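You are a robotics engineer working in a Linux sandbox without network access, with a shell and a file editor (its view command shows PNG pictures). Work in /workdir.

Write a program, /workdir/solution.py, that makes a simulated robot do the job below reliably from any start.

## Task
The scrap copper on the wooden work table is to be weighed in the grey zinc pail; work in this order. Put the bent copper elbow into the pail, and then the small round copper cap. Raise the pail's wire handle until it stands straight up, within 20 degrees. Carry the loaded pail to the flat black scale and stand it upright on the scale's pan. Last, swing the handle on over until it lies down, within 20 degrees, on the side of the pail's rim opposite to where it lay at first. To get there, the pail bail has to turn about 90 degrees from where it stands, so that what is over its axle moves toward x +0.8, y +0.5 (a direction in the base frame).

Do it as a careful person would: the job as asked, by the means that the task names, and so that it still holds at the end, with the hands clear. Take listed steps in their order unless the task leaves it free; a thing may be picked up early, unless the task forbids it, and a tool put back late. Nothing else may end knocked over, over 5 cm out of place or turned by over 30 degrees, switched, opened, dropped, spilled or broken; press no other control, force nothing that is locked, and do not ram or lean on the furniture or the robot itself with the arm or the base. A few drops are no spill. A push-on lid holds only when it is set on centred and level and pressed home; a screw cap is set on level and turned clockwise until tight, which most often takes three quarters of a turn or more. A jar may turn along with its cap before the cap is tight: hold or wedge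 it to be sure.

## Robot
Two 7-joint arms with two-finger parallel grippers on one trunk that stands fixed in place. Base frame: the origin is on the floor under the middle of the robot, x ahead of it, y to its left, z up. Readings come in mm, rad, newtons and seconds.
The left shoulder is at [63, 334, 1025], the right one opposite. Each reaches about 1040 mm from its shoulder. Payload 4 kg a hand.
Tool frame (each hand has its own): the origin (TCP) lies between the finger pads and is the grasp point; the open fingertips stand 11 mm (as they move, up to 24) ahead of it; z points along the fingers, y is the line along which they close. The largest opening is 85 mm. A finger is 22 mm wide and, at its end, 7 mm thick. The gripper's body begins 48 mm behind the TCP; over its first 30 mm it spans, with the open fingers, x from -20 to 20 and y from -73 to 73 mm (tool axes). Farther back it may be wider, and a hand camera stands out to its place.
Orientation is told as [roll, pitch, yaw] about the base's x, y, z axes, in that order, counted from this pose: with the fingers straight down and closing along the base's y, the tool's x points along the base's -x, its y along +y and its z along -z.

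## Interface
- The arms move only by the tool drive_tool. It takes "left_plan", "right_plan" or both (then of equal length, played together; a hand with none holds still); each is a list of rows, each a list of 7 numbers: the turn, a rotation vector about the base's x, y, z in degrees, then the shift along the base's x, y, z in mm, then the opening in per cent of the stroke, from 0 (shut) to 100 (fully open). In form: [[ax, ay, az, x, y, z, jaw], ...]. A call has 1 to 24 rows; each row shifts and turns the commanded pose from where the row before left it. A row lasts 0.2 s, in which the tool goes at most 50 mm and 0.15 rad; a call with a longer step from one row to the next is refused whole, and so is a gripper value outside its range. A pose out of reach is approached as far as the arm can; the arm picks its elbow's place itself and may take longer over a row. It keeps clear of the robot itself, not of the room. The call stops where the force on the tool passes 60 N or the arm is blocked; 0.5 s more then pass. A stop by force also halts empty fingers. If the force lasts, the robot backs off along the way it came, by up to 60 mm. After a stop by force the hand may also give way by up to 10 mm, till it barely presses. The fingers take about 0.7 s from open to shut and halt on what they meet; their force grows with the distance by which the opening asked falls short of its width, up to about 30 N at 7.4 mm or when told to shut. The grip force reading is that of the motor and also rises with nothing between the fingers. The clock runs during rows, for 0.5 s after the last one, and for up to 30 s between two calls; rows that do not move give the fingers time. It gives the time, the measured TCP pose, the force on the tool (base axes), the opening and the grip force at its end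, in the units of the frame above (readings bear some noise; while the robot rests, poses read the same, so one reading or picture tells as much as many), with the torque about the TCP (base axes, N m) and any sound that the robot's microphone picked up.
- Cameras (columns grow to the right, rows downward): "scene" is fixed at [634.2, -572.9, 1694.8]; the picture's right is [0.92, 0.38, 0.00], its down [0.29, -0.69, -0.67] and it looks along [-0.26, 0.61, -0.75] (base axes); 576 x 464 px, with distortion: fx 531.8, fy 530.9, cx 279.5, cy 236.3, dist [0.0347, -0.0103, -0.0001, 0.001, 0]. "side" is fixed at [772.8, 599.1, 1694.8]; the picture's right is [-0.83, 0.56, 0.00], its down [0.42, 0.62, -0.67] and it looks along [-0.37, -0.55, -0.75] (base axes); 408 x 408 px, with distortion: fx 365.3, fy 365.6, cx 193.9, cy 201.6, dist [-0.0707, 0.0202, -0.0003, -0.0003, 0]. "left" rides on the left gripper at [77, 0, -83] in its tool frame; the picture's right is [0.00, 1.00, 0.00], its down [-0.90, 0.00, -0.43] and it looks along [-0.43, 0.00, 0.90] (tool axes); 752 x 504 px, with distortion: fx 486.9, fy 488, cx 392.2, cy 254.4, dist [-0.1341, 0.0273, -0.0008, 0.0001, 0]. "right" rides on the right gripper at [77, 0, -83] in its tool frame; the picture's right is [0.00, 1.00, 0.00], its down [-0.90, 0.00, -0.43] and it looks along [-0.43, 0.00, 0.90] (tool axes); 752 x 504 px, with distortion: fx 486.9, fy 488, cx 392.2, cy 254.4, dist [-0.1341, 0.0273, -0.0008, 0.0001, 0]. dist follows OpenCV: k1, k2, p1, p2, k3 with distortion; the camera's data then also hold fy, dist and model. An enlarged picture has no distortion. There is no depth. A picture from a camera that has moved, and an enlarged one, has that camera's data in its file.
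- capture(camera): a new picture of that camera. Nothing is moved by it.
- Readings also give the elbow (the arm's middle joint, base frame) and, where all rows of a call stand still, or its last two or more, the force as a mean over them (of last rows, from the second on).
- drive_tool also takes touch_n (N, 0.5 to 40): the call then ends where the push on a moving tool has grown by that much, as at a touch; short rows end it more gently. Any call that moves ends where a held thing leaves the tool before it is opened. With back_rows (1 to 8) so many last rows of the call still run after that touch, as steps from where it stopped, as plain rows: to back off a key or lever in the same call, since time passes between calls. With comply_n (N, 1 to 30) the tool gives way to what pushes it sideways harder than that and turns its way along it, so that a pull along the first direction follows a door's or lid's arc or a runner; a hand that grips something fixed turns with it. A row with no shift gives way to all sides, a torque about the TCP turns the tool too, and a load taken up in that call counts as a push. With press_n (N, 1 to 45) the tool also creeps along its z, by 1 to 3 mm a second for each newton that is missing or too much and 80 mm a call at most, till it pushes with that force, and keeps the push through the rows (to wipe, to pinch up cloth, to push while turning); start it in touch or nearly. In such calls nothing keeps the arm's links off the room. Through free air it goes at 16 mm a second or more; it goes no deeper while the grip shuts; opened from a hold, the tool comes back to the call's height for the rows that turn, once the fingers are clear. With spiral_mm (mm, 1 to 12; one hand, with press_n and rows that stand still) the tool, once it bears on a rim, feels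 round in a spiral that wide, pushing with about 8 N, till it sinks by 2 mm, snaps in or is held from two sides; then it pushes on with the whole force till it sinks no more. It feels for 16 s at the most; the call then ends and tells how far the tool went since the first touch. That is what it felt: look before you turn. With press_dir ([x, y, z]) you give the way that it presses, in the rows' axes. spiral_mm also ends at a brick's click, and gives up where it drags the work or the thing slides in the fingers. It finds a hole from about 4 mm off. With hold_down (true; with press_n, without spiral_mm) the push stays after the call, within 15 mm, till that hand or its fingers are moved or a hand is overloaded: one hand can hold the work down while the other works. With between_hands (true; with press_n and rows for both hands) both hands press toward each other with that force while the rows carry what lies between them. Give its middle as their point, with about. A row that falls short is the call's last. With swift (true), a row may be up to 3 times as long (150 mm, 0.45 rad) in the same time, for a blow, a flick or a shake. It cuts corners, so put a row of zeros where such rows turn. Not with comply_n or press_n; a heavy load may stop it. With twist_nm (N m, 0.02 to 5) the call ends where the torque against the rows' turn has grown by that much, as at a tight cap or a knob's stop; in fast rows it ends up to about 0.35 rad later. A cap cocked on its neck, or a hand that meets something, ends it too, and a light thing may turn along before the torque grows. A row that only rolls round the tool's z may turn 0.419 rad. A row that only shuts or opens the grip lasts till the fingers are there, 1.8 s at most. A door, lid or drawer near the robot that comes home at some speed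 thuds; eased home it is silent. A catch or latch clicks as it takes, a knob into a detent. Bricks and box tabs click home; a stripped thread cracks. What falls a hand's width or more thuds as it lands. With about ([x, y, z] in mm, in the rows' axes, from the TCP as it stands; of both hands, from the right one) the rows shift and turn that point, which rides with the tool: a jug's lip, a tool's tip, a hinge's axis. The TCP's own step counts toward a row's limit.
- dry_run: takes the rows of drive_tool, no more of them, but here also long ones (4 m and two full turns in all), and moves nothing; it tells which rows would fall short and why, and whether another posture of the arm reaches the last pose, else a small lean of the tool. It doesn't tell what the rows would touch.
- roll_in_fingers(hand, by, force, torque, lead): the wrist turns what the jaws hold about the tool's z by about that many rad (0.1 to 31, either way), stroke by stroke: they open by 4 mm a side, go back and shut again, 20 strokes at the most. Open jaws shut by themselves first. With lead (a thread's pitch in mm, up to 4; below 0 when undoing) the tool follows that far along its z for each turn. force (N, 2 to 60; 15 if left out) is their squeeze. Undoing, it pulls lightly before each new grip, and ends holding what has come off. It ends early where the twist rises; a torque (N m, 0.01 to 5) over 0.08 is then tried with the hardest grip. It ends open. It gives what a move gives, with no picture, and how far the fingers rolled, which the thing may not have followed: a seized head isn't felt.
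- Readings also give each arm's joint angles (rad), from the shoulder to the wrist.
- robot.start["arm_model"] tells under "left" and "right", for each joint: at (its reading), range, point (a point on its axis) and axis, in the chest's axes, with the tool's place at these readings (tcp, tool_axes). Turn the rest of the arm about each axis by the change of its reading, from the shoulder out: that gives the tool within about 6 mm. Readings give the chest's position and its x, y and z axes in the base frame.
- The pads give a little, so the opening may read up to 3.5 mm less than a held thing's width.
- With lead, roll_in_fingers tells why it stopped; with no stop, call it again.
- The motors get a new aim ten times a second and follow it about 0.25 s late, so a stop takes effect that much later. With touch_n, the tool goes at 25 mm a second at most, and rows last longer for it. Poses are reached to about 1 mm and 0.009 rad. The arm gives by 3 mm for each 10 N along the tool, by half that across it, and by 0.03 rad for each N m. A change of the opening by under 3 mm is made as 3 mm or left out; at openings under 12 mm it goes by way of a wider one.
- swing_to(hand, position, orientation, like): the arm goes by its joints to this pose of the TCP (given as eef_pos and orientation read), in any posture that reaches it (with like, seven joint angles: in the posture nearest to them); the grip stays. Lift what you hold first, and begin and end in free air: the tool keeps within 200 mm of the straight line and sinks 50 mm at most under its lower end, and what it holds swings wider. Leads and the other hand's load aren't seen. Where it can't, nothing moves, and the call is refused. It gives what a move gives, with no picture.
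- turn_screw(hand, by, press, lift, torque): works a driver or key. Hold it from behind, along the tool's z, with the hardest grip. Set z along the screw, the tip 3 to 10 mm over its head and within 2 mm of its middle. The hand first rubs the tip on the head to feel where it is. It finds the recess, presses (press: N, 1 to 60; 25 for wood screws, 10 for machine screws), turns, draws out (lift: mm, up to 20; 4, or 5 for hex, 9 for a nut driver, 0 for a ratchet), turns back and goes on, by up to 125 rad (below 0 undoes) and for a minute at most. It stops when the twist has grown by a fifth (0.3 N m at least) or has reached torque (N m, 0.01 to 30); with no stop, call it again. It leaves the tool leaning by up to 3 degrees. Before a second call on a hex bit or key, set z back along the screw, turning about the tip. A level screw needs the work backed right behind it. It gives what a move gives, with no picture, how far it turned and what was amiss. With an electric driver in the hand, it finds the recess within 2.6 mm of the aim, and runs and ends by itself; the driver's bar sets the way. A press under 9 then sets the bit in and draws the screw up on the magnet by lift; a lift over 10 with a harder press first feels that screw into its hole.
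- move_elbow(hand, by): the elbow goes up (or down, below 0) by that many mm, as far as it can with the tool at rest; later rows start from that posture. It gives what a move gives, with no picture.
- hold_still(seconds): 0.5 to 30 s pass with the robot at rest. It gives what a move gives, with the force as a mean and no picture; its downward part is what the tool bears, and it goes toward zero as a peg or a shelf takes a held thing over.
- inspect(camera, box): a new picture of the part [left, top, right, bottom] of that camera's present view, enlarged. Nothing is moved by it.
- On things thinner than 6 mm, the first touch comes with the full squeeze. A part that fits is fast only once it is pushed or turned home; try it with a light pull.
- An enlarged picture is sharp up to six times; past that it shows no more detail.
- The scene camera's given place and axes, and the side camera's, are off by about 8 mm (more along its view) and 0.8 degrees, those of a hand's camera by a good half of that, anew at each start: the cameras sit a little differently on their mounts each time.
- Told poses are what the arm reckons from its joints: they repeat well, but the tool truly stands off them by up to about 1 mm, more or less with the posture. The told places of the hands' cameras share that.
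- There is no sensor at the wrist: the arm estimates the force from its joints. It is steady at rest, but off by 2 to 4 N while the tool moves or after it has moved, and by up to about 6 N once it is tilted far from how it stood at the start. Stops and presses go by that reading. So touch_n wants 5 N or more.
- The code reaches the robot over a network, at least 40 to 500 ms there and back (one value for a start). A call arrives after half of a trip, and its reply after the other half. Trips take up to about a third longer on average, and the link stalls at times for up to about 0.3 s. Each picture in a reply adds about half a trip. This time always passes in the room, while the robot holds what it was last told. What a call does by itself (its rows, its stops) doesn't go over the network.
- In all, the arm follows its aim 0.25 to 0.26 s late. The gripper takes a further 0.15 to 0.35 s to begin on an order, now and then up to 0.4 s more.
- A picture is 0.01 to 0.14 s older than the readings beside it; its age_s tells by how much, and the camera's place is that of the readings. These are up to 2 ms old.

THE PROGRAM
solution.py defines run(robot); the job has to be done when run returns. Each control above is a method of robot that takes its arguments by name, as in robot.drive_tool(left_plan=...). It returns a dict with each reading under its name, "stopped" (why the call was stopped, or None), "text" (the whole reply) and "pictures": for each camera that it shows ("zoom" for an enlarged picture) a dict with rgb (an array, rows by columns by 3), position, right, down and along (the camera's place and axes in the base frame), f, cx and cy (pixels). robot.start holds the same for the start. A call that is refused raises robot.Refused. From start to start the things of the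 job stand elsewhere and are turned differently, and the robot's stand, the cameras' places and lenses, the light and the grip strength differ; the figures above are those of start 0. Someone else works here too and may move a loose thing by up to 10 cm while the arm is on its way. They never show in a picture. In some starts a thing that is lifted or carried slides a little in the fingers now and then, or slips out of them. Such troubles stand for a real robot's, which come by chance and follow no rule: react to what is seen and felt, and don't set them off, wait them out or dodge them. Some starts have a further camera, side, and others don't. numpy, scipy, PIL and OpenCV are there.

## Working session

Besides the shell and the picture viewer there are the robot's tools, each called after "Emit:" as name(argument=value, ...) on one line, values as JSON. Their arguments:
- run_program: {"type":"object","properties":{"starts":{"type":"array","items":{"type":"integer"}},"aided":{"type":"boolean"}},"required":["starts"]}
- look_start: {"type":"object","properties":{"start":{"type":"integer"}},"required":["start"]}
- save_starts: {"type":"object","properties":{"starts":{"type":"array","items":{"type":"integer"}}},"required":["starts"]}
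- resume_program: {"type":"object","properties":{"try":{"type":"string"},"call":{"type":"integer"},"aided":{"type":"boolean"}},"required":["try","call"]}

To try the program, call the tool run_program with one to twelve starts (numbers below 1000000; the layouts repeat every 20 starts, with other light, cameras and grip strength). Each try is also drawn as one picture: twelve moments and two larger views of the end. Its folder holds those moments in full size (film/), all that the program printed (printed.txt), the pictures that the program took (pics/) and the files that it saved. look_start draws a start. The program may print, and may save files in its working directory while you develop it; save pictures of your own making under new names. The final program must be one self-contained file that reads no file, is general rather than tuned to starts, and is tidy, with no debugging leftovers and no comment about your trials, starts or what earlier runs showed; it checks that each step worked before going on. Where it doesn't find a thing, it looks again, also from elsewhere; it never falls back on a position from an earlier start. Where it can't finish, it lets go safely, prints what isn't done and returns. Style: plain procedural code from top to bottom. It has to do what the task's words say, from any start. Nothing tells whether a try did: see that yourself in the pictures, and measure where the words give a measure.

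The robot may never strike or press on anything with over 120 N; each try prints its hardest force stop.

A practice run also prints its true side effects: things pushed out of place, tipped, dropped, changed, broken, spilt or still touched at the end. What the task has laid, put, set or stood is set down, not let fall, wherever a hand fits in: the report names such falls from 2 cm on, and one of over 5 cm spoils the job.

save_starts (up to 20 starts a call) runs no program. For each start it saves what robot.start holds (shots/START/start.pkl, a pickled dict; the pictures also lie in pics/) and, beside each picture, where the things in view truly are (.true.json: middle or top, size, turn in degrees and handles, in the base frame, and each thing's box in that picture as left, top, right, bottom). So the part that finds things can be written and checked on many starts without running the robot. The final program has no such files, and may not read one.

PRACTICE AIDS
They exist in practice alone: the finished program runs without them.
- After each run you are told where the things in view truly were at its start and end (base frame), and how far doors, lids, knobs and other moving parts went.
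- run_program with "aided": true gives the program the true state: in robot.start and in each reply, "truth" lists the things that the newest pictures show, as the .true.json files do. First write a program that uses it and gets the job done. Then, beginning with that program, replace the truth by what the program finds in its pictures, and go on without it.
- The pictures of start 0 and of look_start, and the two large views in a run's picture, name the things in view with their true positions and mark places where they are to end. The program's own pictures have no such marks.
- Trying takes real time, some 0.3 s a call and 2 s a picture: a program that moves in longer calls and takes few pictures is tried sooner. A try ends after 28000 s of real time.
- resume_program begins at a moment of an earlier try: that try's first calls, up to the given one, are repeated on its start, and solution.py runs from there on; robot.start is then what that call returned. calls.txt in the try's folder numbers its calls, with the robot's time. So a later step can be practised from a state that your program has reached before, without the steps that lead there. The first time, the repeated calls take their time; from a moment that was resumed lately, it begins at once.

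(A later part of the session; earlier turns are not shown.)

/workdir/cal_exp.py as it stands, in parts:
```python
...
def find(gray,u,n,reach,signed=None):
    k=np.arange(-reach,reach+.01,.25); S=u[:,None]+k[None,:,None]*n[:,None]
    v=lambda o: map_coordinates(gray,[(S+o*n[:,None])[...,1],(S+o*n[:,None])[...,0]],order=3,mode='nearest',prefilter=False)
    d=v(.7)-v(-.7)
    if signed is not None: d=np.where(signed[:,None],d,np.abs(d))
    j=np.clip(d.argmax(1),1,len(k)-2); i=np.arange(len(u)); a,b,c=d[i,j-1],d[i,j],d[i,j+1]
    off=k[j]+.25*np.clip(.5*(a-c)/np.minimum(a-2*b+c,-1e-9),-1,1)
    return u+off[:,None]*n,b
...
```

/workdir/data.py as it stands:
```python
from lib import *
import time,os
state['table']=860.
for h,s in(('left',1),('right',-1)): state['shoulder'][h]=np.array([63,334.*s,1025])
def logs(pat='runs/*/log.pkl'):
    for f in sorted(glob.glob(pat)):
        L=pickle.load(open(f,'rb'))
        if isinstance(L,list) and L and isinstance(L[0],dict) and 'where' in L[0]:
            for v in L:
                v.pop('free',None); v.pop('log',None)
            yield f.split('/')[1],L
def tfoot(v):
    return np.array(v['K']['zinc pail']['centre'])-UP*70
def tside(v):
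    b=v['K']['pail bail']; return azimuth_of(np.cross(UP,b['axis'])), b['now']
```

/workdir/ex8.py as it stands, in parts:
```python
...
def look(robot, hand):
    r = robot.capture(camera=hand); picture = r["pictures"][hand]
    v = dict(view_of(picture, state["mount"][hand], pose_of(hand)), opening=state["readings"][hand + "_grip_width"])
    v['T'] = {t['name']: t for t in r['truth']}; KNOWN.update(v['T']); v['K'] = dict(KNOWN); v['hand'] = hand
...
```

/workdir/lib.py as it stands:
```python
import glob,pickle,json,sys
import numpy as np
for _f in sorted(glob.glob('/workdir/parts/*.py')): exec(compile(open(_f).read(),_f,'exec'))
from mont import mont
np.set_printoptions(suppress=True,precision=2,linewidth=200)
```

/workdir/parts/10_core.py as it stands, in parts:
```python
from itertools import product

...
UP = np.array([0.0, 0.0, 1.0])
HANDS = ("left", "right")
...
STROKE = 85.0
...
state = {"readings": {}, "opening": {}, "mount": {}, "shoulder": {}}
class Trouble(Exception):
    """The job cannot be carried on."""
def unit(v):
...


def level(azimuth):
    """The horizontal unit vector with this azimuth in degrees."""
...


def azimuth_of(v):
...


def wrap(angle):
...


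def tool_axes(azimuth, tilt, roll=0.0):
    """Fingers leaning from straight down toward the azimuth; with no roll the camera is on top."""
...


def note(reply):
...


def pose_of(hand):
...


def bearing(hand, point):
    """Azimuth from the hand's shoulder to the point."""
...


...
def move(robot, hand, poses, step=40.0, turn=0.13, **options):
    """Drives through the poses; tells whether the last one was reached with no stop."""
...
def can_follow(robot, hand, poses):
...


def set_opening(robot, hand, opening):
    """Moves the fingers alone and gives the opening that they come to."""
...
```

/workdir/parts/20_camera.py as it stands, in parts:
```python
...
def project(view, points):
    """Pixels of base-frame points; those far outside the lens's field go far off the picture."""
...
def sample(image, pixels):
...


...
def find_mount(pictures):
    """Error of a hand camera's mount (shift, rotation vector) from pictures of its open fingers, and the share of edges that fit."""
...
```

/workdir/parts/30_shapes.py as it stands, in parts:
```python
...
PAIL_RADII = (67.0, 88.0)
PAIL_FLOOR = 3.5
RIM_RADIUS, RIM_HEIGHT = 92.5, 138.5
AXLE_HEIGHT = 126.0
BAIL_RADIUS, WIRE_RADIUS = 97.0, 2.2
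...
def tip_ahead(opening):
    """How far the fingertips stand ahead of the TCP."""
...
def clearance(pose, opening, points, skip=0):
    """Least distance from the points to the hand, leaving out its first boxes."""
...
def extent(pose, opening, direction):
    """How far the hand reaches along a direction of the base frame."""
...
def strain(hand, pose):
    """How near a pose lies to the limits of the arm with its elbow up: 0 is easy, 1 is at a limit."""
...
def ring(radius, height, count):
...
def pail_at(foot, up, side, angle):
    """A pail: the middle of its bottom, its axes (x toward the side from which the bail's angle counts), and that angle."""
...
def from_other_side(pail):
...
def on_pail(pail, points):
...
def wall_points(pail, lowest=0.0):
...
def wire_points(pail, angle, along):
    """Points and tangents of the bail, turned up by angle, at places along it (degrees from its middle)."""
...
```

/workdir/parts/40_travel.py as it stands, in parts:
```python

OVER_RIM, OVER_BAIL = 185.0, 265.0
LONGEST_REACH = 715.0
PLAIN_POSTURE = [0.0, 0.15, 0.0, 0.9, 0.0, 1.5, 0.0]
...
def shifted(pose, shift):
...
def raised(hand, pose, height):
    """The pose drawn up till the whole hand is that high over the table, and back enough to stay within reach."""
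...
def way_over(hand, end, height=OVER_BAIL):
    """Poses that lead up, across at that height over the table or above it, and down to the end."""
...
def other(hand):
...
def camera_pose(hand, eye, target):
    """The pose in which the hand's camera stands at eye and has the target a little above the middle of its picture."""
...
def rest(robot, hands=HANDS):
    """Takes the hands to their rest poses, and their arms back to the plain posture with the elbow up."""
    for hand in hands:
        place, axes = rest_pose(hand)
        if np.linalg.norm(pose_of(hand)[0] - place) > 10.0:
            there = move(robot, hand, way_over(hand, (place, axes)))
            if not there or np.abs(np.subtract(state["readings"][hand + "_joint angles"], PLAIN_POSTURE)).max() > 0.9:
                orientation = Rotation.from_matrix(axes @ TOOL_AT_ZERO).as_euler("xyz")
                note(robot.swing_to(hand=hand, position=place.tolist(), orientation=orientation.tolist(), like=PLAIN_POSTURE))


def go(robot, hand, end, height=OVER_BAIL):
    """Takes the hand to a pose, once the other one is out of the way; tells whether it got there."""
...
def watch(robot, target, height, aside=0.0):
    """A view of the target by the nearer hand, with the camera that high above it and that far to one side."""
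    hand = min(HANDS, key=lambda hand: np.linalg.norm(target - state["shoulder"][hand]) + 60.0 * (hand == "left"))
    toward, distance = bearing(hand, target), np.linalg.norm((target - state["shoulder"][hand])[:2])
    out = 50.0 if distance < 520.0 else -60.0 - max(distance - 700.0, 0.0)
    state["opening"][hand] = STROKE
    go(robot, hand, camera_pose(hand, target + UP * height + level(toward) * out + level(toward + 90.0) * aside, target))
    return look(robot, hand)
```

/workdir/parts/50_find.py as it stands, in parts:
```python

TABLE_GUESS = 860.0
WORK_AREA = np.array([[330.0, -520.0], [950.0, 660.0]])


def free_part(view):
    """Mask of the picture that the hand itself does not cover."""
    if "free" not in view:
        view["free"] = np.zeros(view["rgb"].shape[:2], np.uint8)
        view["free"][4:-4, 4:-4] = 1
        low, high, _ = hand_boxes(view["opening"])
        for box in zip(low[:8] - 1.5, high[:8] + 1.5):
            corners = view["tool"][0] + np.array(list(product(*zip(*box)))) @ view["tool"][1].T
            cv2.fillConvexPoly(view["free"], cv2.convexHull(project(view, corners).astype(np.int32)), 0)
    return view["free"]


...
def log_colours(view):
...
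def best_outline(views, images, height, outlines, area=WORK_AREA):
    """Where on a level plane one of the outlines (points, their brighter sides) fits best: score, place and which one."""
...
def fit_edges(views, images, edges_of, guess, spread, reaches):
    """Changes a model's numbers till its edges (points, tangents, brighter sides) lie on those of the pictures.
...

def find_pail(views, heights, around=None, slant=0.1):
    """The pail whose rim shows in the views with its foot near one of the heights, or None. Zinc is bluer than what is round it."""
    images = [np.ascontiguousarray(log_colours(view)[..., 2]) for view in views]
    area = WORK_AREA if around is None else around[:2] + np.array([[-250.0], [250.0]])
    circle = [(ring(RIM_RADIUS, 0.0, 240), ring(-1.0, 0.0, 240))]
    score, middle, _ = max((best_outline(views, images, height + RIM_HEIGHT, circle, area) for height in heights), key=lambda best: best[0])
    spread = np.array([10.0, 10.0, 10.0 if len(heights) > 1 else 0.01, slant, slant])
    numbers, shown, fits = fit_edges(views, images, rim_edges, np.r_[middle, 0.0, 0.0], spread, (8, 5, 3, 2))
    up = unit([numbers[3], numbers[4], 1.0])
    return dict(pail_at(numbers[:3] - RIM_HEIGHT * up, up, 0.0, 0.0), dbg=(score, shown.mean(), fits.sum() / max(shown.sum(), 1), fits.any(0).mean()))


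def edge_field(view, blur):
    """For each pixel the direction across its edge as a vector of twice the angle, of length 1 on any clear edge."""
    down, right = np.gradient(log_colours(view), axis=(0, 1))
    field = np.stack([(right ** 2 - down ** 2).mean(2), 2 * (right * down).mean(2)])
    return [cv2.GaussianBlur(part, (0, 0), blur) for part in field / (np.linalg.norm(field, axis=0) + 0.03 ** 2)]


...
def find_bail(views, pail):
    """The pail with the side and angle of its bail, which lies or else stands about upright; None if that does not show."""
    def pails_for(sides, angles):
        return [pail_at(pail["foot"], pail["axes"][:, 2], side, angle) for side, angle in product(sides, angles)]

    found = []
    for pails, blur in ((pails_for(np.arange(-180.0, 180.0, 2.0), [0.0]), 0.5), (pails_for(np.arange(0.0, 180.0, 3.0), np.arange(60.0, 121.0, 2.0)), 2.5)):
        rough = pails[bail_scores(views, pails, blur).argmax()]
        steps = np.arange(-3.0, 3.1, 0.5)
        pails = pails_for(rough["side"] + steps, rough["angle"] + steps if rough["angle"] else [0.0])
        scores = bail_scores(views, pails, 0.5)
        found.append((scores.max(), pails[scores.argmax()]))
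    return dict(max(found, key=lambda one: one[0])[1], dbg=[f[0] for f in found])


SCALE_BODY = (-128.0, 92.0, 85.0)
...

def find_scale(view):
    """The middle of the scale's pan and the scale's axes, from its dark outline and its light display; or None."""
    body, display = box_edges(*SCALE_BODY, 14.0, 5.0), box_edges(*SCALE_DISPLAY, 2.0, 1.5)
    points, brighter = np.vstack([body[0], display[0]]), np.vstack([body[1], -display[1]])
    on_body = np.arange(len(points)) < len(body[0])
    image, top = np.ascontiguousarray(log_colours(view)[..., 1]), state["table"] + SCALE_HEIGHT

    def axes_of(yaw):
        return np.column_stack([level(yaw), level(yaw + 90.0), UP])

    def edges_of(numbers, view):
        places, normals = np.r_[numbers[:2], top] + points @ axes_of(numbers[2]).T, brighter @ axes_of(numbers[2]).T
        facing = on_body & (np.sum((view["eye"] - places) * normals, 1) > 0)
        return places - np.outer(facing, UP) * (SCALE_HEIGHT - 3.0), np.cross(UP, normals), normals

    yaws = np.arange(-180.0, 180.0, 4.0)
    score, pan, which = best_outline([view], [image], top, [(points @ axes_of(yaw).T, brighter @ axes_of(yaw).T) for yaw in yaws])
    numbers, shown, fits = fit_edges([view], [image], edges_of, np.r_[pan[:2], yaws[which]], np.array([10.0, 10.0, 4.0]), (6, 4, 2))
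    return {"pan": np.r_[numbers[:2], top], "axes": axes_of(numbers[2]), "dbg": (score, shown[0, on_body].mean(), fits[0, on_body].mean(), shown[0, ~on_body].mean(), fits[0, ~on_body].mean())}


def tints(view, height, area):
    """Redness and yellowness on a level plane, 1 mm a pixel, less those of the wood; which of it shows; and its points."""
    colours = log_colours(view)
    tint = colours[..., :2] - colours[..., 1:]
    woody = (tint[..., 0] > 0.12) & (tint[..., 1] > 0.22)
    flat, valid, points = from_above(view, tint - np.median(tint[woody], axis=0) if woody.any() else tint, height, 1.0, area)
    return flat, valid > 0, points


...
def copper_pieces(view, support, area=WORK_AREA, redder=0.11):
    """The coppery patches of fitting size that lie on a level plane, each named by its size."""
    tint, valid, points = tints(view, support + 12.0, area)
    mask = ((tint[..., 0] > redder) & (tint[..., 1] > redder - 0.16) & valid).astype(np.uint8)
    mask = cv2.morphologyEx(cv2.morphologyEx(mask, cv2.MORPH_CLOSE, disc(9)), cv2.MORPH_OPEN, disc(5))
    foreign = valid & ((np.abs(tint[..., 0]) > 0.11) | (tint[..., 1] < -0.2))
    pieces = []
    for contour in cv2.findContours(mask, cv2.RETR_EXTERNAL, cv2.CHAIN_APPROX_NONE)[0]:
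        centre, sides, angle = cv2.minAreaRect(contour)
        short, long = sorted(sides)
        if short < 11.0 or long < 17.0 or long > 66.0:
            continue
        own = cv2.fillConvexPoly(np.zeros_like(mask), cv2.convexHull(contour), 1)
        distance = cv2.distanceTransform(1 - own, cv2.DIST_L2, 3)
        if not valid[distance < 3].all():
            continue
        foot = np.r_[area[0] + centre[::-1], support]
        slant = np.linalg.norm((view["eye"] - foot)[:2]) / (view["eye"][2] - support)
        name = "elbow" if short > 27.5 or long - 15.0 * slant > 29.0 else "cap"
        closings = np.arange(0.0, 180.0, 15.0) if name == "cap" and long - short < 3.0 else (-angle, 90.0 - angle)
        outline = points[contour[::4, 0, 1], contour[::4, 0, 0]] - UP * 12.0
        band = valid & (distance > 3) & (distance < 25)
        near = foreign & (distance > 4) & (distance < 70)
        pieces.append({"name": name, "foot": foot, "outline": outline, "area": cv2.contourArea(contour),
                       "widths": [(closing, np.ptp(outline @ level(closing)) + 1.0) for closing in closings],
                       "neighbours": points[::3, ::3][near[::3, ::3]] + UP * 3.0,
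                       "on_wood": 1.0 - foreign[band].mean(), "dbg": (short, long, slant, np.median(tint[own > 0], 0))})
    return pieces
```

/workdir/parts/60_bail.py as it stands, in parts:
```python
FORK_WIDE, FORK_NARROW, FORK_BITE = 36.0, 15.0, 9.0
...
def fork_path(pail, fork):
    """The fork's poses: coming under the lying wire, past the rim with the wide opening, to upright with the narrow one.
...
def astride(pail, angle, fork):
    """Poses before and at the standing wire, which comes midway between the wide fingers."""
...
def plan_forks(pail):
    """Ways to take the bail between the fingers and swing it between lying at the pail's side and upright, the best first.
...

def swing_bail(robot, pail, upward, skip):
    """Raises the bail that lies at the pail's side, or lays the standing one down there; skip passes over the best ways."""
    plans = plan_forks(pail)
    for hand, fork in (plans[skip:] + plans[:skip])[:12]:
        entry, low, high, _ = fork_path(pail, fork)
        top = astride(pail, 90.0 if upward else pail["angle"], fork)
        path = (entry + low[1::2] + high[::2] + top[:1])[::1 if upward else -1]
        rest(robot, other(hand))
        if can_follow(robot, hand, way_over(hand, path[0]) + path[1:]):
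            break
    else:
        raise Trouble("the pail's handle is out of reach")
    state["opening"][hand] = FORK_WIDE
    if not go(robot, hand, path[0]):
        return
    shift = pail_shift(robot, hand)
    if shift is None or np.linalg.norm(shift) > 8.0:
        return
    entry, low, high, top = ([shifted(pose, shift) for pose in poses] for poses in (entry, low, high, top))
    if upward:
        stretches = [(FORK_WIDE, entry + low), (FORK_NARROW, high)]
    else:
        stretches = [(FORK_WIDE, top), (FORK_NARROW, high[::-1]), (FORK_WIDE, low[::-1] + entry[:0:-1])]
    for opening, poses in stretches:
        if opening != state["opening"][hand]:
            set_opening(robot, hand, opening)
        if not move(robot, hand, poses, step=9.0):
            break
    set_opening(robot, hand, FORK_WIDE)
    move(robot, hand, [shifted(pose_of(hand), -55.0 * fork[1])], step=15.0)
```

```bash
cd /workdir && python - <<'EOF'
s=open('parts/50_find.py').read()
# pail
old=s[s.index("def find_pail("):s.index("def edge_field(")]
new='''def find_pail(views, heights, area=WORK_AREA, may_lean=False):
    """The pail whose rim shows in the views with its foot near one of the heights, or None. Zinc is bluer than what is round it."""
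    images = [np.ascontiguousarray(log_colours(view)[..., 2]) for view in views]
    circle = [(ring(RIM_RADIUS, 0.0, 240), ring(-1.0, 0.0, 240))]
    middle = max((best_outline(views, images, height + RIM_HEIGHT, circle, area) for height in heights), key=lambda best: best[0])[1]
    spread = np.array([10.0, 10.0, 10.0 if len(heights) > 1 else 0.01, 1e-5, 1e-5])
    numbers, shown, fits = fit_edges(views, images, rim_edges, np.r_[middle, 0.0, 0.0], spread, (8, 5, 3, 2))
    if may_lean and fits.sum() < 0.8 * shown.sum():
        leaning = fit_edges(views, images, rim_edges, numbers, np.array([15.0, 15.0, 15.0, 0.2, 0.2]), (20, 14, 10, 7, 5, 3, 2))
        if np.linalg.norm(leaning[0][3:]) > 0.07 and leaning[2].sum() > 1.15 * fits.sum():
            numbers, shown, fits = leaning
    state.setdefault("dbg", []).append(("pail", shown.mean(), fits.sum() / max(shown.sum(), 1), fits.mean()))
    if fits.sum() < 0.62 * shown.sum() or fits.mean() < 0.3:
        return None
    up = unit([numbers[3], numbers[4], 1.0])
    return pail_at(numbers[:3] - RIM_HEIGHT * up, up, 0.0, 0.0)


'''
s=s.replace(old,new)
s=s.replace('''    return dict(max(found, key=lambda one: one[0])[1], dbg=[f[0] for f in found])
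''','''    score, best = max(found, key=lambda one: one[0])
    state.setdefault("dbg", []).append(("bail", found[0][0], found[1][0]))
    return best if score > (30.0 if best["angle"] else 10.0) else None
''')
s=s.replace('''def free_part(view):''','''def area_round(point, half):
    return point[:2] + np.array([[-half], [half]])


def free_part(view):''')
# scale
s=s.replace('''def find_scale(view):
    """The middle of the scale's pan and the scale's axes, from its dark outline and its light display; or None."""''','''def find_scale(view, before=None):
    """The middle of the scale's pan and the scale's axes, from its dark outline and its light display; or None.

    Given the scale as it was before, it only looks near that.
    """''')
old=s[s.index("    yaws = np.arange(-180.0, 180.0, 4.0)"):s.index("def tints(")]
new='''    yaws = azimuth_of(before["axes"][:, 0]) + np.arange(-48.0, 49.0, 4.0) if before else np.arange(-180.0, 180.0, 4.0)
    outlines = [(points @ axes_of(yaw).T, brighter @ axes_of(yaw).T) for yaw in yaws]
    _, pan, which = best_outline([view], [image], top, outlines, area_round(before["pan"], 240.0) if before else WORK_AREA)
    numbers, _, fits = fit_edges([view], [image], edges_of, np.r_[pan[:2], yaws[which]], np.array([10.0, 10.0, 4.0]), (6, 4, 2))
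    places, _, normals = (part[~on_body] for part in edges_of(numbers, view))
    contrast = np.median(sample(image, project(view, places + 2.5 * normals)) - sample(image, project(view, places - 3.0 * normals)))
    state.setdefault("dbg", []).append(("scale", fits[0, on_body].mean(), fits[0, ~on_body].mean(), contrast))
    if fits[0, on_body].mean() < 0.3 or fits[0, ~on_body].mean() < 0.8 or contrast < 0.55:
        return None
    return {"pan": np.r_[numbers[:2], top], "axes": axes_of(numbers[2])}


'''
s=s.replace(old,new)
s=s.replace(''',
                       "on_wood": 1.0 - foreign[band].mean(), "dbg": (short, long, slant, np.median(tint[own > 0], 0))})''',''', "on_wood": 1.0 - foreign[band].mean()})''')
s+='''

def over_scale(point):
    x, y, _ = (point - state["scale"]["pan"]) @ state["scale"]["axes"]
    return SCALE_BODY[0] < x < SCALE_BODY[1] and abs(y) < SCALE_BODY[2]


def find_copper(view, name):
    """The piece of that name where it lies on the table or on the scale, or None."""
    pan = state["scale"]["pan"]
    pieces = [piece for piece in copper_pieces(view, state["table"]) if piece["on_wood"] > 0.45 and not over_scale(piece["foot"])]
    pieces += [piece for piece in copper_pieces(view, pan[2], area_round(pan, 190.0))
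               if over_scale(piece["foot"]) and not in_pail_from(view, piece["foot"])]
    return max((piece for piece in pieces if piece["name"] == name), key=lambda piece: piece["on_wood"], default=None)


def in_pail_from(view, point):
    """Whether the view sees the pail's opening where the point would be."""
    rim = on_pail(state["pail"], UP * RIM_HEIGHT)
    sight = view["eye"] - point
    return np.linalg.norm(point + sight * (rim[2] - point[2]) / sight[2] - rim) < RIM_RADIUS


def find_load(views, pail):
    """The names of the copper pieces on the pail's floor, with their places from its middle. Two that touch show as one patch."""
    load = {}
    for view in views:
        for piece in copper_pieces(view, pail["foot"][2] + PAIL_FLOOR, area_round(pail["foot"], 90.0), redder=0.0):
            place = (piece["foot"] - pail["foot"]) * [1, 1, 0]
            state.setdefault("dbg", []).append(("load " + piece["name"], piece["area"], np.linalg.norm(place)))
            if np.linalg.norm(place) < PAIL_RADII[0]:
                load.update({name: place for name in (PIECES if piece["area"] > 1150.0 else [piece["name"]])})
    return load


def find_free_spot(view):
    """A bare spot of the table that both arms reach with ease, or None."""
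    tint, valid, points = tints(view, state["table"], WORK_AREA)
    tint = cv2.GaussianBlur(tint, (0, 0), 3.0)
    bare = valid & (np.abs(tint[..., 0]) < 0.11) & (tint[..., 1] > -0.08)
    room = np.minimum(cv2.distanceTransform(np.pad(bare, 1).astype(np.uint8), cv2.DIST_L2, 3)[1:-1, 1:-1], 65.0)
    farthest = np.max([np.linalg.norm((points - state["shoulder"][hand])[..., :2], axis=2) for hand in HANDS], 0)
    merit = np.where((farthest < 840.0) & (room > 35.0), room - farthest / 40.0, -np.inf)
    return {"foot": points[np.unravel_index(merit.argmax(), merit.shape)]} if np.isfinite(merit.max()) else None
'''
s=s.replace('TABLE_GUESS = 860.0\n','PIECES = ("elbow", "cap")\n')
open('parts/50_find.py','w').write(s)
EOF
cat > parts/55_search.py <<'EOF'


def search(robot, find, name, near=None):
    """Looks from more and more places, first over the spot where the thing should be, till find sees it in a view."""
    found = near is not None and find(watch(robot, near, 420.0))
    if found:
        return found
    rest(robot)
    for hand in HANDS:
        found = find(look(robot, hand))
        if found:
            return found
    for aside in (0.0, -130.0):
        for x, y in ((540, 420), (580, 180), (600, -40), (600, -280), (740, -160), (740, 60)):
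            found = find(watch(robot, np.array([x, y, state["table"]]), 440.0, aside))
            if found:
                return found
    raise Trouble(f"the {name} was not found")


def study_pail(robot):
    """Finds the pail, its bail and its load anew from two sides. The bail's angle counts from the side where it lay first."""
    heights = state["table"] + (np.arange(-10.0, 31.0, 10.0) if "pail" in state else np.arange(-80.0, 81.0, 10.0))
    pail, near = state.get("pail"), None
    for attempt in range(5):
        pail = pail or search(robot, lambda view: find_pail([view], heights, may_lean=True), "pail", near)
        near, rim = pail["foot"], on_pail(pail, UP * RIM_HEIGHT)
        views = [watch(robot, rim, 290.0 + 8.0 * attempt, side * (95.0 + 10.0 * attempt)) for side in (1, -1)]
        pail = find_pail(views, heights, area_round(rim, 280.0), may_lean=True)
        with_bail = pail and np.linalg.norm(pail["foot"] - near) < 45.0 and find_bail(views, pail)
        if with_bail:
            turned = "pail" in state and abs(wrap(with_bail["side"] - state["pail"]["side"])) > 90.0
            state["pail"], state["load"] = from_other_side(with_bail) if turned else with_bail, find_load(views, pail)
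            return
    raise Trouble("the pail and its handle could not be made out")


def pail_shift(robot, hand):
    """How far the pail stands from where it was seen last, by the hand's camera as it is; None if it does not show."""
    foot = state["pail"]["foot"]
    seen = find_pail([look(robot, hand)], [foot[2]], area_round(foot, 250.0))
    return None if seen is None else (seen["foot"] - foot) * [1, 1, 0]


def pail_was_moved(robot, hand):
    shift = pail_shift(robot, hand) if state["pail"]["axes"][2, 2] > 0.999 else None
    return shift is not None and np.linalg.norm(shift) > 10.0
EOF
python - <<'EOF'
s=open('/workdir/parts/60_bail.py').read()
s=s[:s.index("def swing_bail(")]+'''def swing_bail(robot, pail, upward, skip):
    """Raises the bail that lies at the pail's side, or lays the standing one down there; skip passes over the best ways."""
    rest(robot)
    plans = plan_forks(pail)
    for hand, fork in (plans[skip:] + plans[:skip])[:20]:
        entry, low, high, _ = fork_path(pail, fork)
        top = astride(pail, 90.0 if upward else pail["angle"], fork)
        path = (entry + low[1::2] + high[::2] + top[:1])[::1 if upward else -1]
        if can_follow(robot, hand, way_over(hand, path[0]) + path[1:]):
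            break
    else:
        raise Trouble("the pail's handle is out of reach")
    state["opening"][hand] = FORK_WIDE
    if not go(robot, hand, path[0]) or pail_was_moved(robot, hand):
        return
    if upward:
        stretches = [(FORK_WIDE, entry[1:] + low), (FORK_NARROW, high)]
    else:
        stretches = [(FORK_WIDE, top[1:]), (FORK_NARROW, high[::-1]), (FORK_WIDE, low[::-1] + entry[:0:-1])]
    for opening, poses in stretches:
        if opening != state["opening"][hand]:
            set_opening(robot, hand, opening)
        if not move(robot, hand, poses, step=9.0):
            break
    if state["opening"][hand] != FORK_WIDE:
        set_opening(robot, hand, FORK_WIDE)
    move(robot, hand, [shifted(pose_of(hand), -55.0 * fork[1])], step=15.0)
'''
open('/workdir/parts/60_bail.py','w').write(s)
EOF
cat > parts/70_copper.py <<'EOF'


HOVER = 85.0
RELEASE_PLAY = 11.0


def plan_grasp(hand, piece):
    """The best pose for taking a piece across one of its sides, the opening to come with, and the piece's width; or None."""
    wall, best = wall_points(state["pail"]), (np.inf, None)
    for (closing, width), side, tilt in product(piece["widths"], (-90.0, 90.0), (15, 25, 35, 45)):
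        azimuth = wrap(closing + side)
        axes = tool_axes(azimuth, tilt)
        along = (piece["outline"].mean(0) - piece["foot"]) @ level(azimuth) + 0.2 * (tilt - 35)
        corner = piece["foot"] + UP * 2.5 + level(azimuth) * -along * 0 + level(azimuth) * (along + 0.4 * (35 - tilt))
        pose = (corner + 11.0 * axes[:, 0] - tip_ahead(width) * axes[:, 2], axes)
        effort = max(strain(hand, pose), strain(hand, shifted(pose, UP * HOVER)))
        if effort > 1 or abs(azimuth) > 110 or clearance(pose, width + 16.0, wall) < 5.0:
            continue
        ahead = extent(pose, width + 16.0, level(0)) - piece["foot"][0]
        for play in (16.0, 9.0):
            room = clearance(pose, width + play, piece["neighbours"])
            cost = (effort + max(8.0 - room, 0.0) / 2 + max(ahead - 30.0, 0.0) / 25 + 0.5 * (play < 10)
                    + (wrap(azimuth - bearing(hand, pose[0])) / 90) ** 2 + abs(tilt - 28) / 100)
            if cost < best[0]:
                best = (cost, (pose, width + play, width))
    return best[1]


def holding(hand):
    return state["opening"][hand] == 0.0 and state["readings"][hand + "_grip_width"] > 9.0


def pick_up(robot, hand, piece):
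    """Comes over the piece, looks again till it lies as expected, and takes it. Gives the piece as it lay, or None."""
    plan = plan_grasp(hand, piece)
    state["opening"][hand] = STROKE
    for _ in range(4):
        if plan is None or not go(robot, hand, shifted(plan[0], UP * HOVER), OVER_RIM):
            return None
        before, piece = piece, find_copper(look(robot, hand), piece["name"])
        plan = piece and plan_grasp(hand, piece)
        if plan and np.linalg.norm(piece["foot"] - before["foot"]) < 20.0:
            break
    else:
        return None
    pose, opening, width = plan
    state["opening"][hand] = opening
    if move(robot, hand, [shifted(pose, UP * HOVER), shifted(pose, UP * 28.0)], step=15.0):
        move(robot, hand, [pose], step=5.0, touch_n=10.0)
        if np.linalg.norm(pose_of(hand)[0] - pose[0]) < 4.5:
            if abs(set_opening(robot, hand, 0.0) - width) < 7.0:
                state["taken from"] = pose_of(hand)
                return piece
            set_opening(robot, hand, opening)
    move(robot, hand, [shifted(pose_of(hand), UP * HOVER)], step=20.0)
    return None


def set_down(robot, hand, pose):
    """Lowers the held piece to the pose from above it, lets go and draws up again."""
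    above = pose_of(hand)
    if move(robot, hand, [shifted(pose, UP * 20.0)], step=15.0):
        move(robot, hand, [pose], step=4.0, touch_n=7.0)
    if holding(hand):
        set_opening(robot, hand, state["readings"][hand + "_grip_width"] + RELEASE_PLAY)
    move(robot, hand, [shifted(pose_of(hand), UP * 30.0), above], step=15.0)


def lay_on_table(robot, hand, pose):
    """Carries the held piece low to where the hand has this pose, and leaves it there."""
    if move(robot, hand, way_over(hand, shifted(pose, UP * 45.0), 45.0), step=20.0) or holding(hand):
        set_down(robot, hand, shifted(pose, UP * 1.0))


def plan_release(held):
    """The right hand's pose that has the held points on the pail's floor, with most room to the wall and the load."""
    pail, best = state["pail"], (-np.inf, None)
    taken = [pail["foot"] + place for place in state["load"].values()]
    around = np.vstack([wall_points(pail)] + [spot + ring(22.0, 15.0, 12) for spot in taken])
    opening, toward = state["readings"]["right_grip_width"] + RELEASE_PLAY, bearing("right", pail["foot"])
    for turn, tilt in product(range(-60, 61, 20), (5, 10, 15, 20, 25)):
        axes = tool_axes(toward + turn, tilt)
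        body = held @ axes.T
        height = PAIL_FLOOR + 2.0 + max(extent((np.zeros(3), axes), opening, -UP), -body[:, 2].min())
        for out in 2.2 * tilt - 24.0 + np.arange(-10.0, 10.1, 4.0):
            pose = (pail["foot"] + UP * height + level(toward + turn) * out, axes)
            places = (pose[0] + body - pail["foot"])[:, :2]
            room = min(clearance(pose, opening, around), PAIL_RADII[0] - 2.0 - np.linalg.norm(places, axis=1).max(), 10.0,
                       *(np.linalg.norm(places - place[:2], axis=1).min() - 20.0 for place in state["load"].values()))
            leaves_room = 0.1 * min(np.linalg.norm(places.mean(0)), 35.0) + 0.03 * turn * (not taken)
            merit = room + leaves_room - 3.0 * strain("right", pose)
            if merit > best[0] and strain("right", shifted(pose, UP * OVER_RIM)) < 1:
                best = (merit, pose)
    if best[1] is None:
        raise Trouble("the pail is out of reach")
    return best[1]


def bring_to_pail(robot, piece):
    """Carries the piece in the right hand over the pail, looks where that stands now, and sets the piece on its floor."""
    place, axes = pose_of("right")
    held = (np.vstack([piece["outline"], piece["outline"] + UP * 17.0]) - place) @ axes
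    pose = plan_release(held)
    move(robot, "right", [raised("right", pose_of("right"), 40.0)], step=12.0)
    for _ in range(4):
        above = shifted(pose, UP * OVER_RIM)
        if not (holding("right") and move(robot, "right", way_over("right", above, OVER_RIM - 10.0), step=25.0)):
            break
        shift = pail_shift(robot, "right")
        if shift is not None and np.linalg.norm(shift) < 15.0:
            if move(robot, "right", [shifted(above, shift)]):
                set_down(robot, "right", shifted(pose, shift))
            break
        if shift is None:
            shift = search(robot, lambda view: find_pail([view], [state["table"]]), "pail", state["pail"]["foot"])["foot"] - state["pail"]["foot"]
        state["pail"] = dict(state["pail"], foot=state["pail"]["foot"] + shift)
        pose = plan_release(held)
    put_back(robot, "right")


def put_back(robot, hand):
    """Lays a piece that the hand still holds where it was taken from."""
    if holding(hand):
        move(robot, hand, way_over(hand, shifted(state["taken from"], UP * 45.0), OVER_RIM), step=25.0)
        lay_on_table(robot, hand, state["taken from"])


def put_in_pail(robot, name):
    """The right hand puts the piece into the pail; the left one first brings it nearer if need be."""
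    near = None
    for _ in range(7):
        if name in state["load"]:
            return
        piece = search(robot, lambda view: find_copper(view, name), name, near)
        near = piece["foot"]
        if plan_grasp("right", piece):
            rest(robot, ["right"])
            piece = pick_up(robot, "right", piece)
            if piece:
                bring_to_pail(robot, piece)
                study_pail(robot)
                near = None
        elif plan_grasp("left", piece):
            spot = search(robot, find_free_spot, "free spot on the table")["foot"]
            piece = pick_up(robot, "left", piece)
            if piece:
                lay_on_table(robot, "left", shifted(pose_of("left"), spot - piece["foot"]))
                near = None
        else:
            raise Trouble(f"the {name} is out of reach")
    if name not in state["load"]:
        raise Trouble(f"the {name} could not be put into the pail")
EOF
python - <<'EOF'
s=open('/workdir/parts/70_copper.py').read()
s=s.replace('''        along = (piece["outline"].mean(0) - piece["foot"]) @ level(azimuth) + 0.2 * (tilt - 35)
        corner = piece["foot"] + UP * 2.5 + level(azimuth) * -along * 0 + level(azimuth) * (along + 0.4 * (35 - tilt))
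''','''        along = (piece["outline"].mean(0) - piece["foot"]) @ level(azimuth) + 0.25 * (tilt - 38.0)
        corner = piece["foot"] + UP * 2.5 + level(azimuth) * along
''')
open('/workdir/parts/70_copper.py','w').write(s)
s=open('/workdir/parts/40_travel.py').read()
s=s.replace('''    state["opening"][hand] = STROKE
    go(robot, hand, camera_pose(''','''    if not holding(hand):
        state["opening"][hand] = STROKE
    go(robot, hand, camera_pose(''')
open('/workdir/parts/40_travel.py','w').write(s)
EOF
cat > parts/80_carry.py <<'EOF'


CARRY_OPENING, CARRY_LIFT = 40.0, 25.0


def plan_carries(pail, pan):
    """Ways to carry the pail by the middle of its standing bail, the best first: the hand, and its poses to grip, lifted and over the pan."""
    top, tangent = wire_points(pail, pail["angle"], 0.0)
    way = pan + UP * (CARRY_LIFT + AXLE_HEIGHT + BAIL_RADIUS) - top
    wire, plans = wire_points(pail, pail["angle"], np.arange(-88.0, 89, 4))[0], []
    for azimuth, tilt, flip in product(range(-75, 91, 15), range(5, 56, 10), (-1, 1)):
        z = tool_axes(azimuth, tilt)[:, 2]
        y = flip * unit(np.cross(z, tangent))
        grip = (top - 2.0 * z, np.column_stack([np.cross(y, z), y, z]))
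        if clearance(grip, CARRY_OPENING, wire) < 5.0 or clearance(grip, 4.0, wire, skip=6) < 5.0:
            continue
        poses = [grip, shifted(grip, UP * way[2]), shifted(grip, way)]
        ahead = extent(grip, CARRY_OPENING, level(0)) - pail["foot"][0]
        cost = 2.0 * abs(y[2]) + max(ahead - 50.0, 0.0) / 60 + abs(tilt - 25) / 100
        for hand in HANDS:
            effort = max(strain(hand, pose) for pose in poses[1:])
            if effort <= 1:
                plans.append((cost + effort + 0.3 * (hand == "left"), hand, poses))
    return [plan[1:] for plan in sorted(plans, key=lambda plan: plan[0])]


def has_bail(hand):
    return 1.5 < state["readings"][hand + "_grip_width"] < 9.0


def stand_on_pan(robot, hand):
    """With the pail hanging over the scale: sees how it hangs and where the pan is now, and lowers the one onto the other."""
    for _ in range(3):
        foot = pose_of(hand)[0] - UP * (AXLE_HEIGHT + BAIL_RADIUS + 2.0)
        hanging = find_pail([look(robot, hand)], foot[2] + np.array([-12.0, -6.0, 0.0]), area_round(foot, 140.0))
        state["scale"] = find_scale(look(robot, other(hand)), state["scale"]) or state["scale"]
        way = state["scale"]["pan"] - (hanging["foot"] if hanging else foot)
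        if not move(robot, hand, [shifted(pose_of(hand), way * [1, 1, 0])], step=8.0) or np.linalg.norm(way[:2]) < 25.0:
            break
    lower(robot, hand, -way[2])


def lower(robot, hand, height):
    """Lowers the hanging pail by the height, or till it stands."""
    if has_bail(hand):
        move(robot, hand, [shifted(pose_of(hand), -UP * (height + 1.5))], step=3.0, touch_n=7.0)


def carry_pail(robot):
    """Takes the pail by its standing bail and stands it on the pan. It lets go early where a step goes amiss."""
    state["scale"] = search(robot, find_scale, "scale")
    rest(robot)
    pail = state["pail"]
    for hand, (grip, lifted, over_pan) in plan_carries(pail, state["scale"]["pan"])[:20]:
        before = shifted(grip, -60.0 * grip[1][:, 2])
        if can_follow(robot, hand, way_over(hand, before) + [grip, lifted, over_pan]):
            break
    else:
        raise Trouble("the pail cannot be carried to the scale")
    state["opening"][hand] = CARRY_OPENING
    if not go(robot, hand, before) or pail_was_moved(robot, hand):
        return
    if move(robot, hand, [grip], step=12.0):
        set_opening(robot, hand, 0.0)
        if has_bail(hand) and move(robot, hand, [lifted], step=6.0) and move(robot, hand, [over_pan], step=12.0):
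            stand_on_pan(robot, hand)
        elif has_bail(hand):
            move(robot, hand, [shifted(grip, UP * (pose_of(hand)[0] - grip[0])[2])], step=12.0)
            lower(robot, hand, (pose_of(hand)[0] - grip[0])[2])
    set_opening(robot, hand, CARRY_OPENING)
    state["pail"] = dict(pail, foot=np.r_[pose_of(hand)[0][:2], pail["foot"][2]])
    move(robot, hand, [shifted(pose_of(hand), -60.0 * grip[1][:, 2])], step=15.0)
EOF
cat > parts/90_run.py <<'EOF'


def prepare(robot):
    """Takes the arms to rest, checks the hand cameras' mounts, and finds the pail, the table's height and the scale."""
    note(robot.start)
    chest, chest_axes = np.array(robot.start["chest position"]), np.array(robot.start["chest axes"])
    state["table"] = USUAL_TABLE_HEIGHT
    for hand in HANDS:
        state["opening"][hand] = STROKE
        state["shoulder"][hand] = chest + robot.start["arm_model"][hand]["point"][1] @ chest_axes
    rest(robot)
    for hand in HANDS:
        state["mount"][hand] = find_mount([robot.start["pictures"][hand], robot.capture(camera=hand)["pictures"][hand]])[0]
    study_pail(robot)
    state["table"] = state["pail"]["foot"][2]
    state["scale"] = search(robot, find_scale, "scale")


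def stands_on_pan(within):
    offset = state["pail"]["foot"] - state["scale"]["pan"]
    return np.linalg.norm(offset[:2]) < within and abs(offset[2]) < 7.0 and state["pail"]["axes"][2, 2] > 0.997


def weigh(robot):
    """Raises the bail, carries the pail to the pan and lays the bail over, each till a look shows that it worked."""
    tries = {"raise": 0, "carry": 0, "lay": 0}
    while max(tries.values()) < 6:
        pail = state["pail"]
        placed = stands_on_pan(25.0 if tries["lay"] or tries["carry"] > 2 else 12.0)
        if placed and pail["angle"] > 160.0:
            return
        if not 45.0 < pail["angle"] < 135.0:
            swing_bail(robot, pail if pail["angle"] < 90.0 else from_other_side(pail), True, tries["raise"] // 2)
            tries["raise"] += 1
        elif not placed:
            carry_pail(robot)
            tries["carry"] += 1
        else:
            swing_bail(robot, from_other_side(pail), False, tries["lay"])
            tries["lay"] += 1
        study_pail(robot)
    raise Trouble("the pail and its handle would not stay as they were put")


def left_undone():
    pail = state.get("pail")
    steps = [(f"the {name} in the pail", name in state.get("load", ())) for name in PIECES]
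    steps += [("the pail on the scale's pan", "scale" in state and stands_on_pan(25.0)),
              ("the handle laid over on the other side", pail is not None and pail["angle"] > 160.0)]
    return [step for step, done in steps if not done]


def run(robot):
    try:
        prepare(robot)
        for name in PIECES:
            put_in_pail(robot, name)
        weigh(robot)
    except (Trouble, robot.Refused) as trouble:
        print("Stopped:", trouble)
        for hand in HANDS:
            put_back(robot, hand)
    rest(robot)
    undone = left_undone()
    print("Not done: " + "; ".join(undone) + "." if undone else "Done: the copper is in the pail on the scale, with the handle laid over.")
EOF
python - <<'EOF'
s=open('/workdir/parts/40_travel.py').read()
s=s.replace("OVER_RIM, OVER_BAIL = 185.0, 265.0","USUAL_TABLE_HEIGHT = 860.0\nOVER_RIM, OVER_BAIL = 195.0, 265.0")
s=s.replace('''                note(robot.swing_to(hand=hand, position=place.tolist(), orientation=orientation.tolist(), like=PLAIN_POSTURE))
''','''                with suppress(robot.Refused):
                    note(robot.swing_to(hand=hand, position=place.tolist(), orientation=orientation.tolist(), like=PLAIN_POSTURE))
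''')
open('/workdir/parts/40_travel.py','w').write(s)
s=open('/workdir/parts/10_core.py').read()
s=s.replace("from itertools import product","from contextlib import suppress\nfrom itertools import product")
open('/workdir/parts/10_core.py','w').write(s)
EOF
cat > t.py <<'EOF'
from data import *
out={}
for name,L in logs():
    for i,v in enumerate(L):
        if v['where'].startswith(('search','pick_up')) and i<9:
            state['dbg']=[]; p=find_pail([v],860+np.arange(-80,81,10.),may_lean=True)
            if p or state['dbg'][0][2]>0.5: print(name,i,v['where'][:8],None if p is None else p['foot']-tfoot(v),np.array(state['dbg'][0][1:]))
        if v['where'].startswith('watch/study') and L[i-1]['where'].startswith('watch/study') and v['K']['pail bail']['now'] in (0,180):
            state['dbg']=[]; l=find_load(L[i-1:i+1],pail_at(tfoot(v),UP,0,0)); print('   load',name,i,list(l),[(d[0][5:],int(d[1]),int(d[2])) for d in state['dbg']])
        if i in(1,2,3) or (v['where'].startswith('carry') and v['opening']>10):
            state['dbg']=[]; t=time.time(); s=find_scale(v,dict(pan=np.array(v['K'].get('kitchen scale pan',{'top':[638,20,878]})['top']),axes=np.eye(3))); out.setdefault(s is not None,[]).append(state['dbg'][0][1:]+(time.time()-t,))
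for k in out: print(k,np.array(out[k]).min(0),np.array(out[k]).max(0))
EOF
python t.py
```

```text
011_start0 0 search/s None [1.   0.55 0.55]
   load 011_start0 2 [] [('cap', 286, 109)]
011_start0 3 search None [1.   0.55 0.55]
011_start0 4 search/p None [1.   0.54 0.54]
011_start0 7 search/p None [1.   0.55 0.55]
011_start0 8 pick_up/ None [0.3  0.83 0.25]
   load 011_start0 11 ['cap', 'elbow'] [('cap', 380, 26), ('elbow', 753, 20), ('cap', 334, 107), ('cap', 366, 25), ('elbow', 690, 19)]
   load 011_start0 23 ['cap', 'elbow'] [('cap', 370, 26), ('elbow', 744, 20), ('elbow', 450, 98), ('cap', 368, 26), ('elbow', 667, 20)]
012_start1 0 search/s None [1.   0.54 0.54]
   load 012_start1 2 [] [('cap', 179, 104), ('elbow', 691, 94)]
012_start1 3 search None [1.   0.54 0.54]
012_start1 4 search/p None [1.   0.54 0.54]
012_start1 5 pick_up/ [133.73 632.08 -54.09] [0.33 1.   0.33]
012_start1 7 search/p None [1.   0.55 0.55]
   load 012_start1 11 ['cap', 'elbow'] [('cap', 375, 28), ('elbow', 726, 32), ('cap', 345, 27), ('elbow', 721, 33), ('elbow', 767, 95)]
   load 012_start1 23 ['cap', 'elbow'] [('cap', 357, 27), ('elbow', 741, 33), ('elbow', 327, 101), ('cap', 351, 27), ('elbow', 715, 33)]
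   load 012_start11 2 [] [('cap', 318, 95), ('elbow', 589, 100), ('elbow', 921, 93)]
012_start11 5 pick_up/ [  7.65 571.24 -51.97] [0.45 0.83 0.38]
   load 012_start11 11 ['cap', 'elbow'] [('cap', 150, 114), ('cap', 353, 35), ('elbow', 701, 32), ('cap', 352, 35), ('elbow', 700, 32)]
   load 012_start11 23 ['cap', 'elbow'] [('cap', 358, 37), ('elbow', 655, 32), ('cap', 364, 37), ('elbow', 659, 33)]
   load 012_start16 2 [] [('elbow', 1436, 84), ('cap', 265, 110)]
012_start16 7 pick_up/ None [0.32 0.76 0.24]
   load 012_start16 21 ['cap', 'elbow'] [('cap', 376, 27), ('elbow', 733, 33), ('elbow', 508, 98), ('elbow', 296, 98), ('cap', 274, 110), ('cap', 366, 27), ('elbow', 715, 32)]
   load 012_start16 33 ['cap', 'elbow'] [('cap', 353, 29), ('elbow', 654, 36), ('cap', 344, 30), ('elbow', 641, 37)]
012_start3 0 search/s None [1.   0.55 0.55]
   load 012_start3 2 [] [('elbow', 448, 100), ('elbow', 313, 107), ('elbow', 716, 99)]
   load 012_start3 11 ['cap', 'elbow'] [('cap', 379, 31), ('elbow', 672, 26), ('elbow', 457, 101), ('cap', 121, 96), ('elbow', 302, 107), ('cap', 369, 31), ('elbow', 674, 27), ('elbow', 552, 102)]
   load 012_start3 23 ['cap', 'elbow'] [('elbow', 525, 103), ('cap', 358, 33), ('elbow', 651, 24), ('cap', 360, 33), ('elbow', 595, 26)]
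012_start5 0 search/s None [1.   0.56 0.56]
   load 012_start5 2 [] [('elbow', 417, 98), ('cap', 261, 111)]
012_start5 3 search None [1.   0.57 0.57]
012_start5 4 search/p None [1.   0.56 0.56]
012_start5 7 search/p None [1.   0.56 0.56]
012_start5 8 pick_up/ [ 69.69 595.25 -52.24] [0.38 0.78 0.3 ]
   load 012_start5 11 ['cap', 'elbow'] [('cap', 380, 30), ('elbow', 694, 33), ('elbow', 478, 98), ('cap', 276, 110), ('cap', 360, 30), ('elbow', 712, 34)]
   load 012_start8 2 [] [('cap', 219, 112)]
012_start8 5 pick_up/ [179.87 574.76 -56.32] [0.54 0.66 0.36]
012_start8 8 pick_up/ None [0.32 0.87 0.28]
   load 012_start8 11 ['cap', 'elbow'] [('cap', 375, 29), ('elbow', 662, 31), ('cap', 242, 111), ('cap', 351, 29), ('elbow', 671, 32)]
   load 012_start8 23 ['cap', 'elbow'] [('cap', 363, 29), ('elbow', 709, 36), ('elbow', 316, 105), ('cap', 352, 29), ('elbow', 675, 36)]
False [0.08 0.37 0.12 0.24] [0.65 1.   1.09 0.26]
True [0.33 1.   0.92 0.22] [0.9  1.   1.14 0.28]
```

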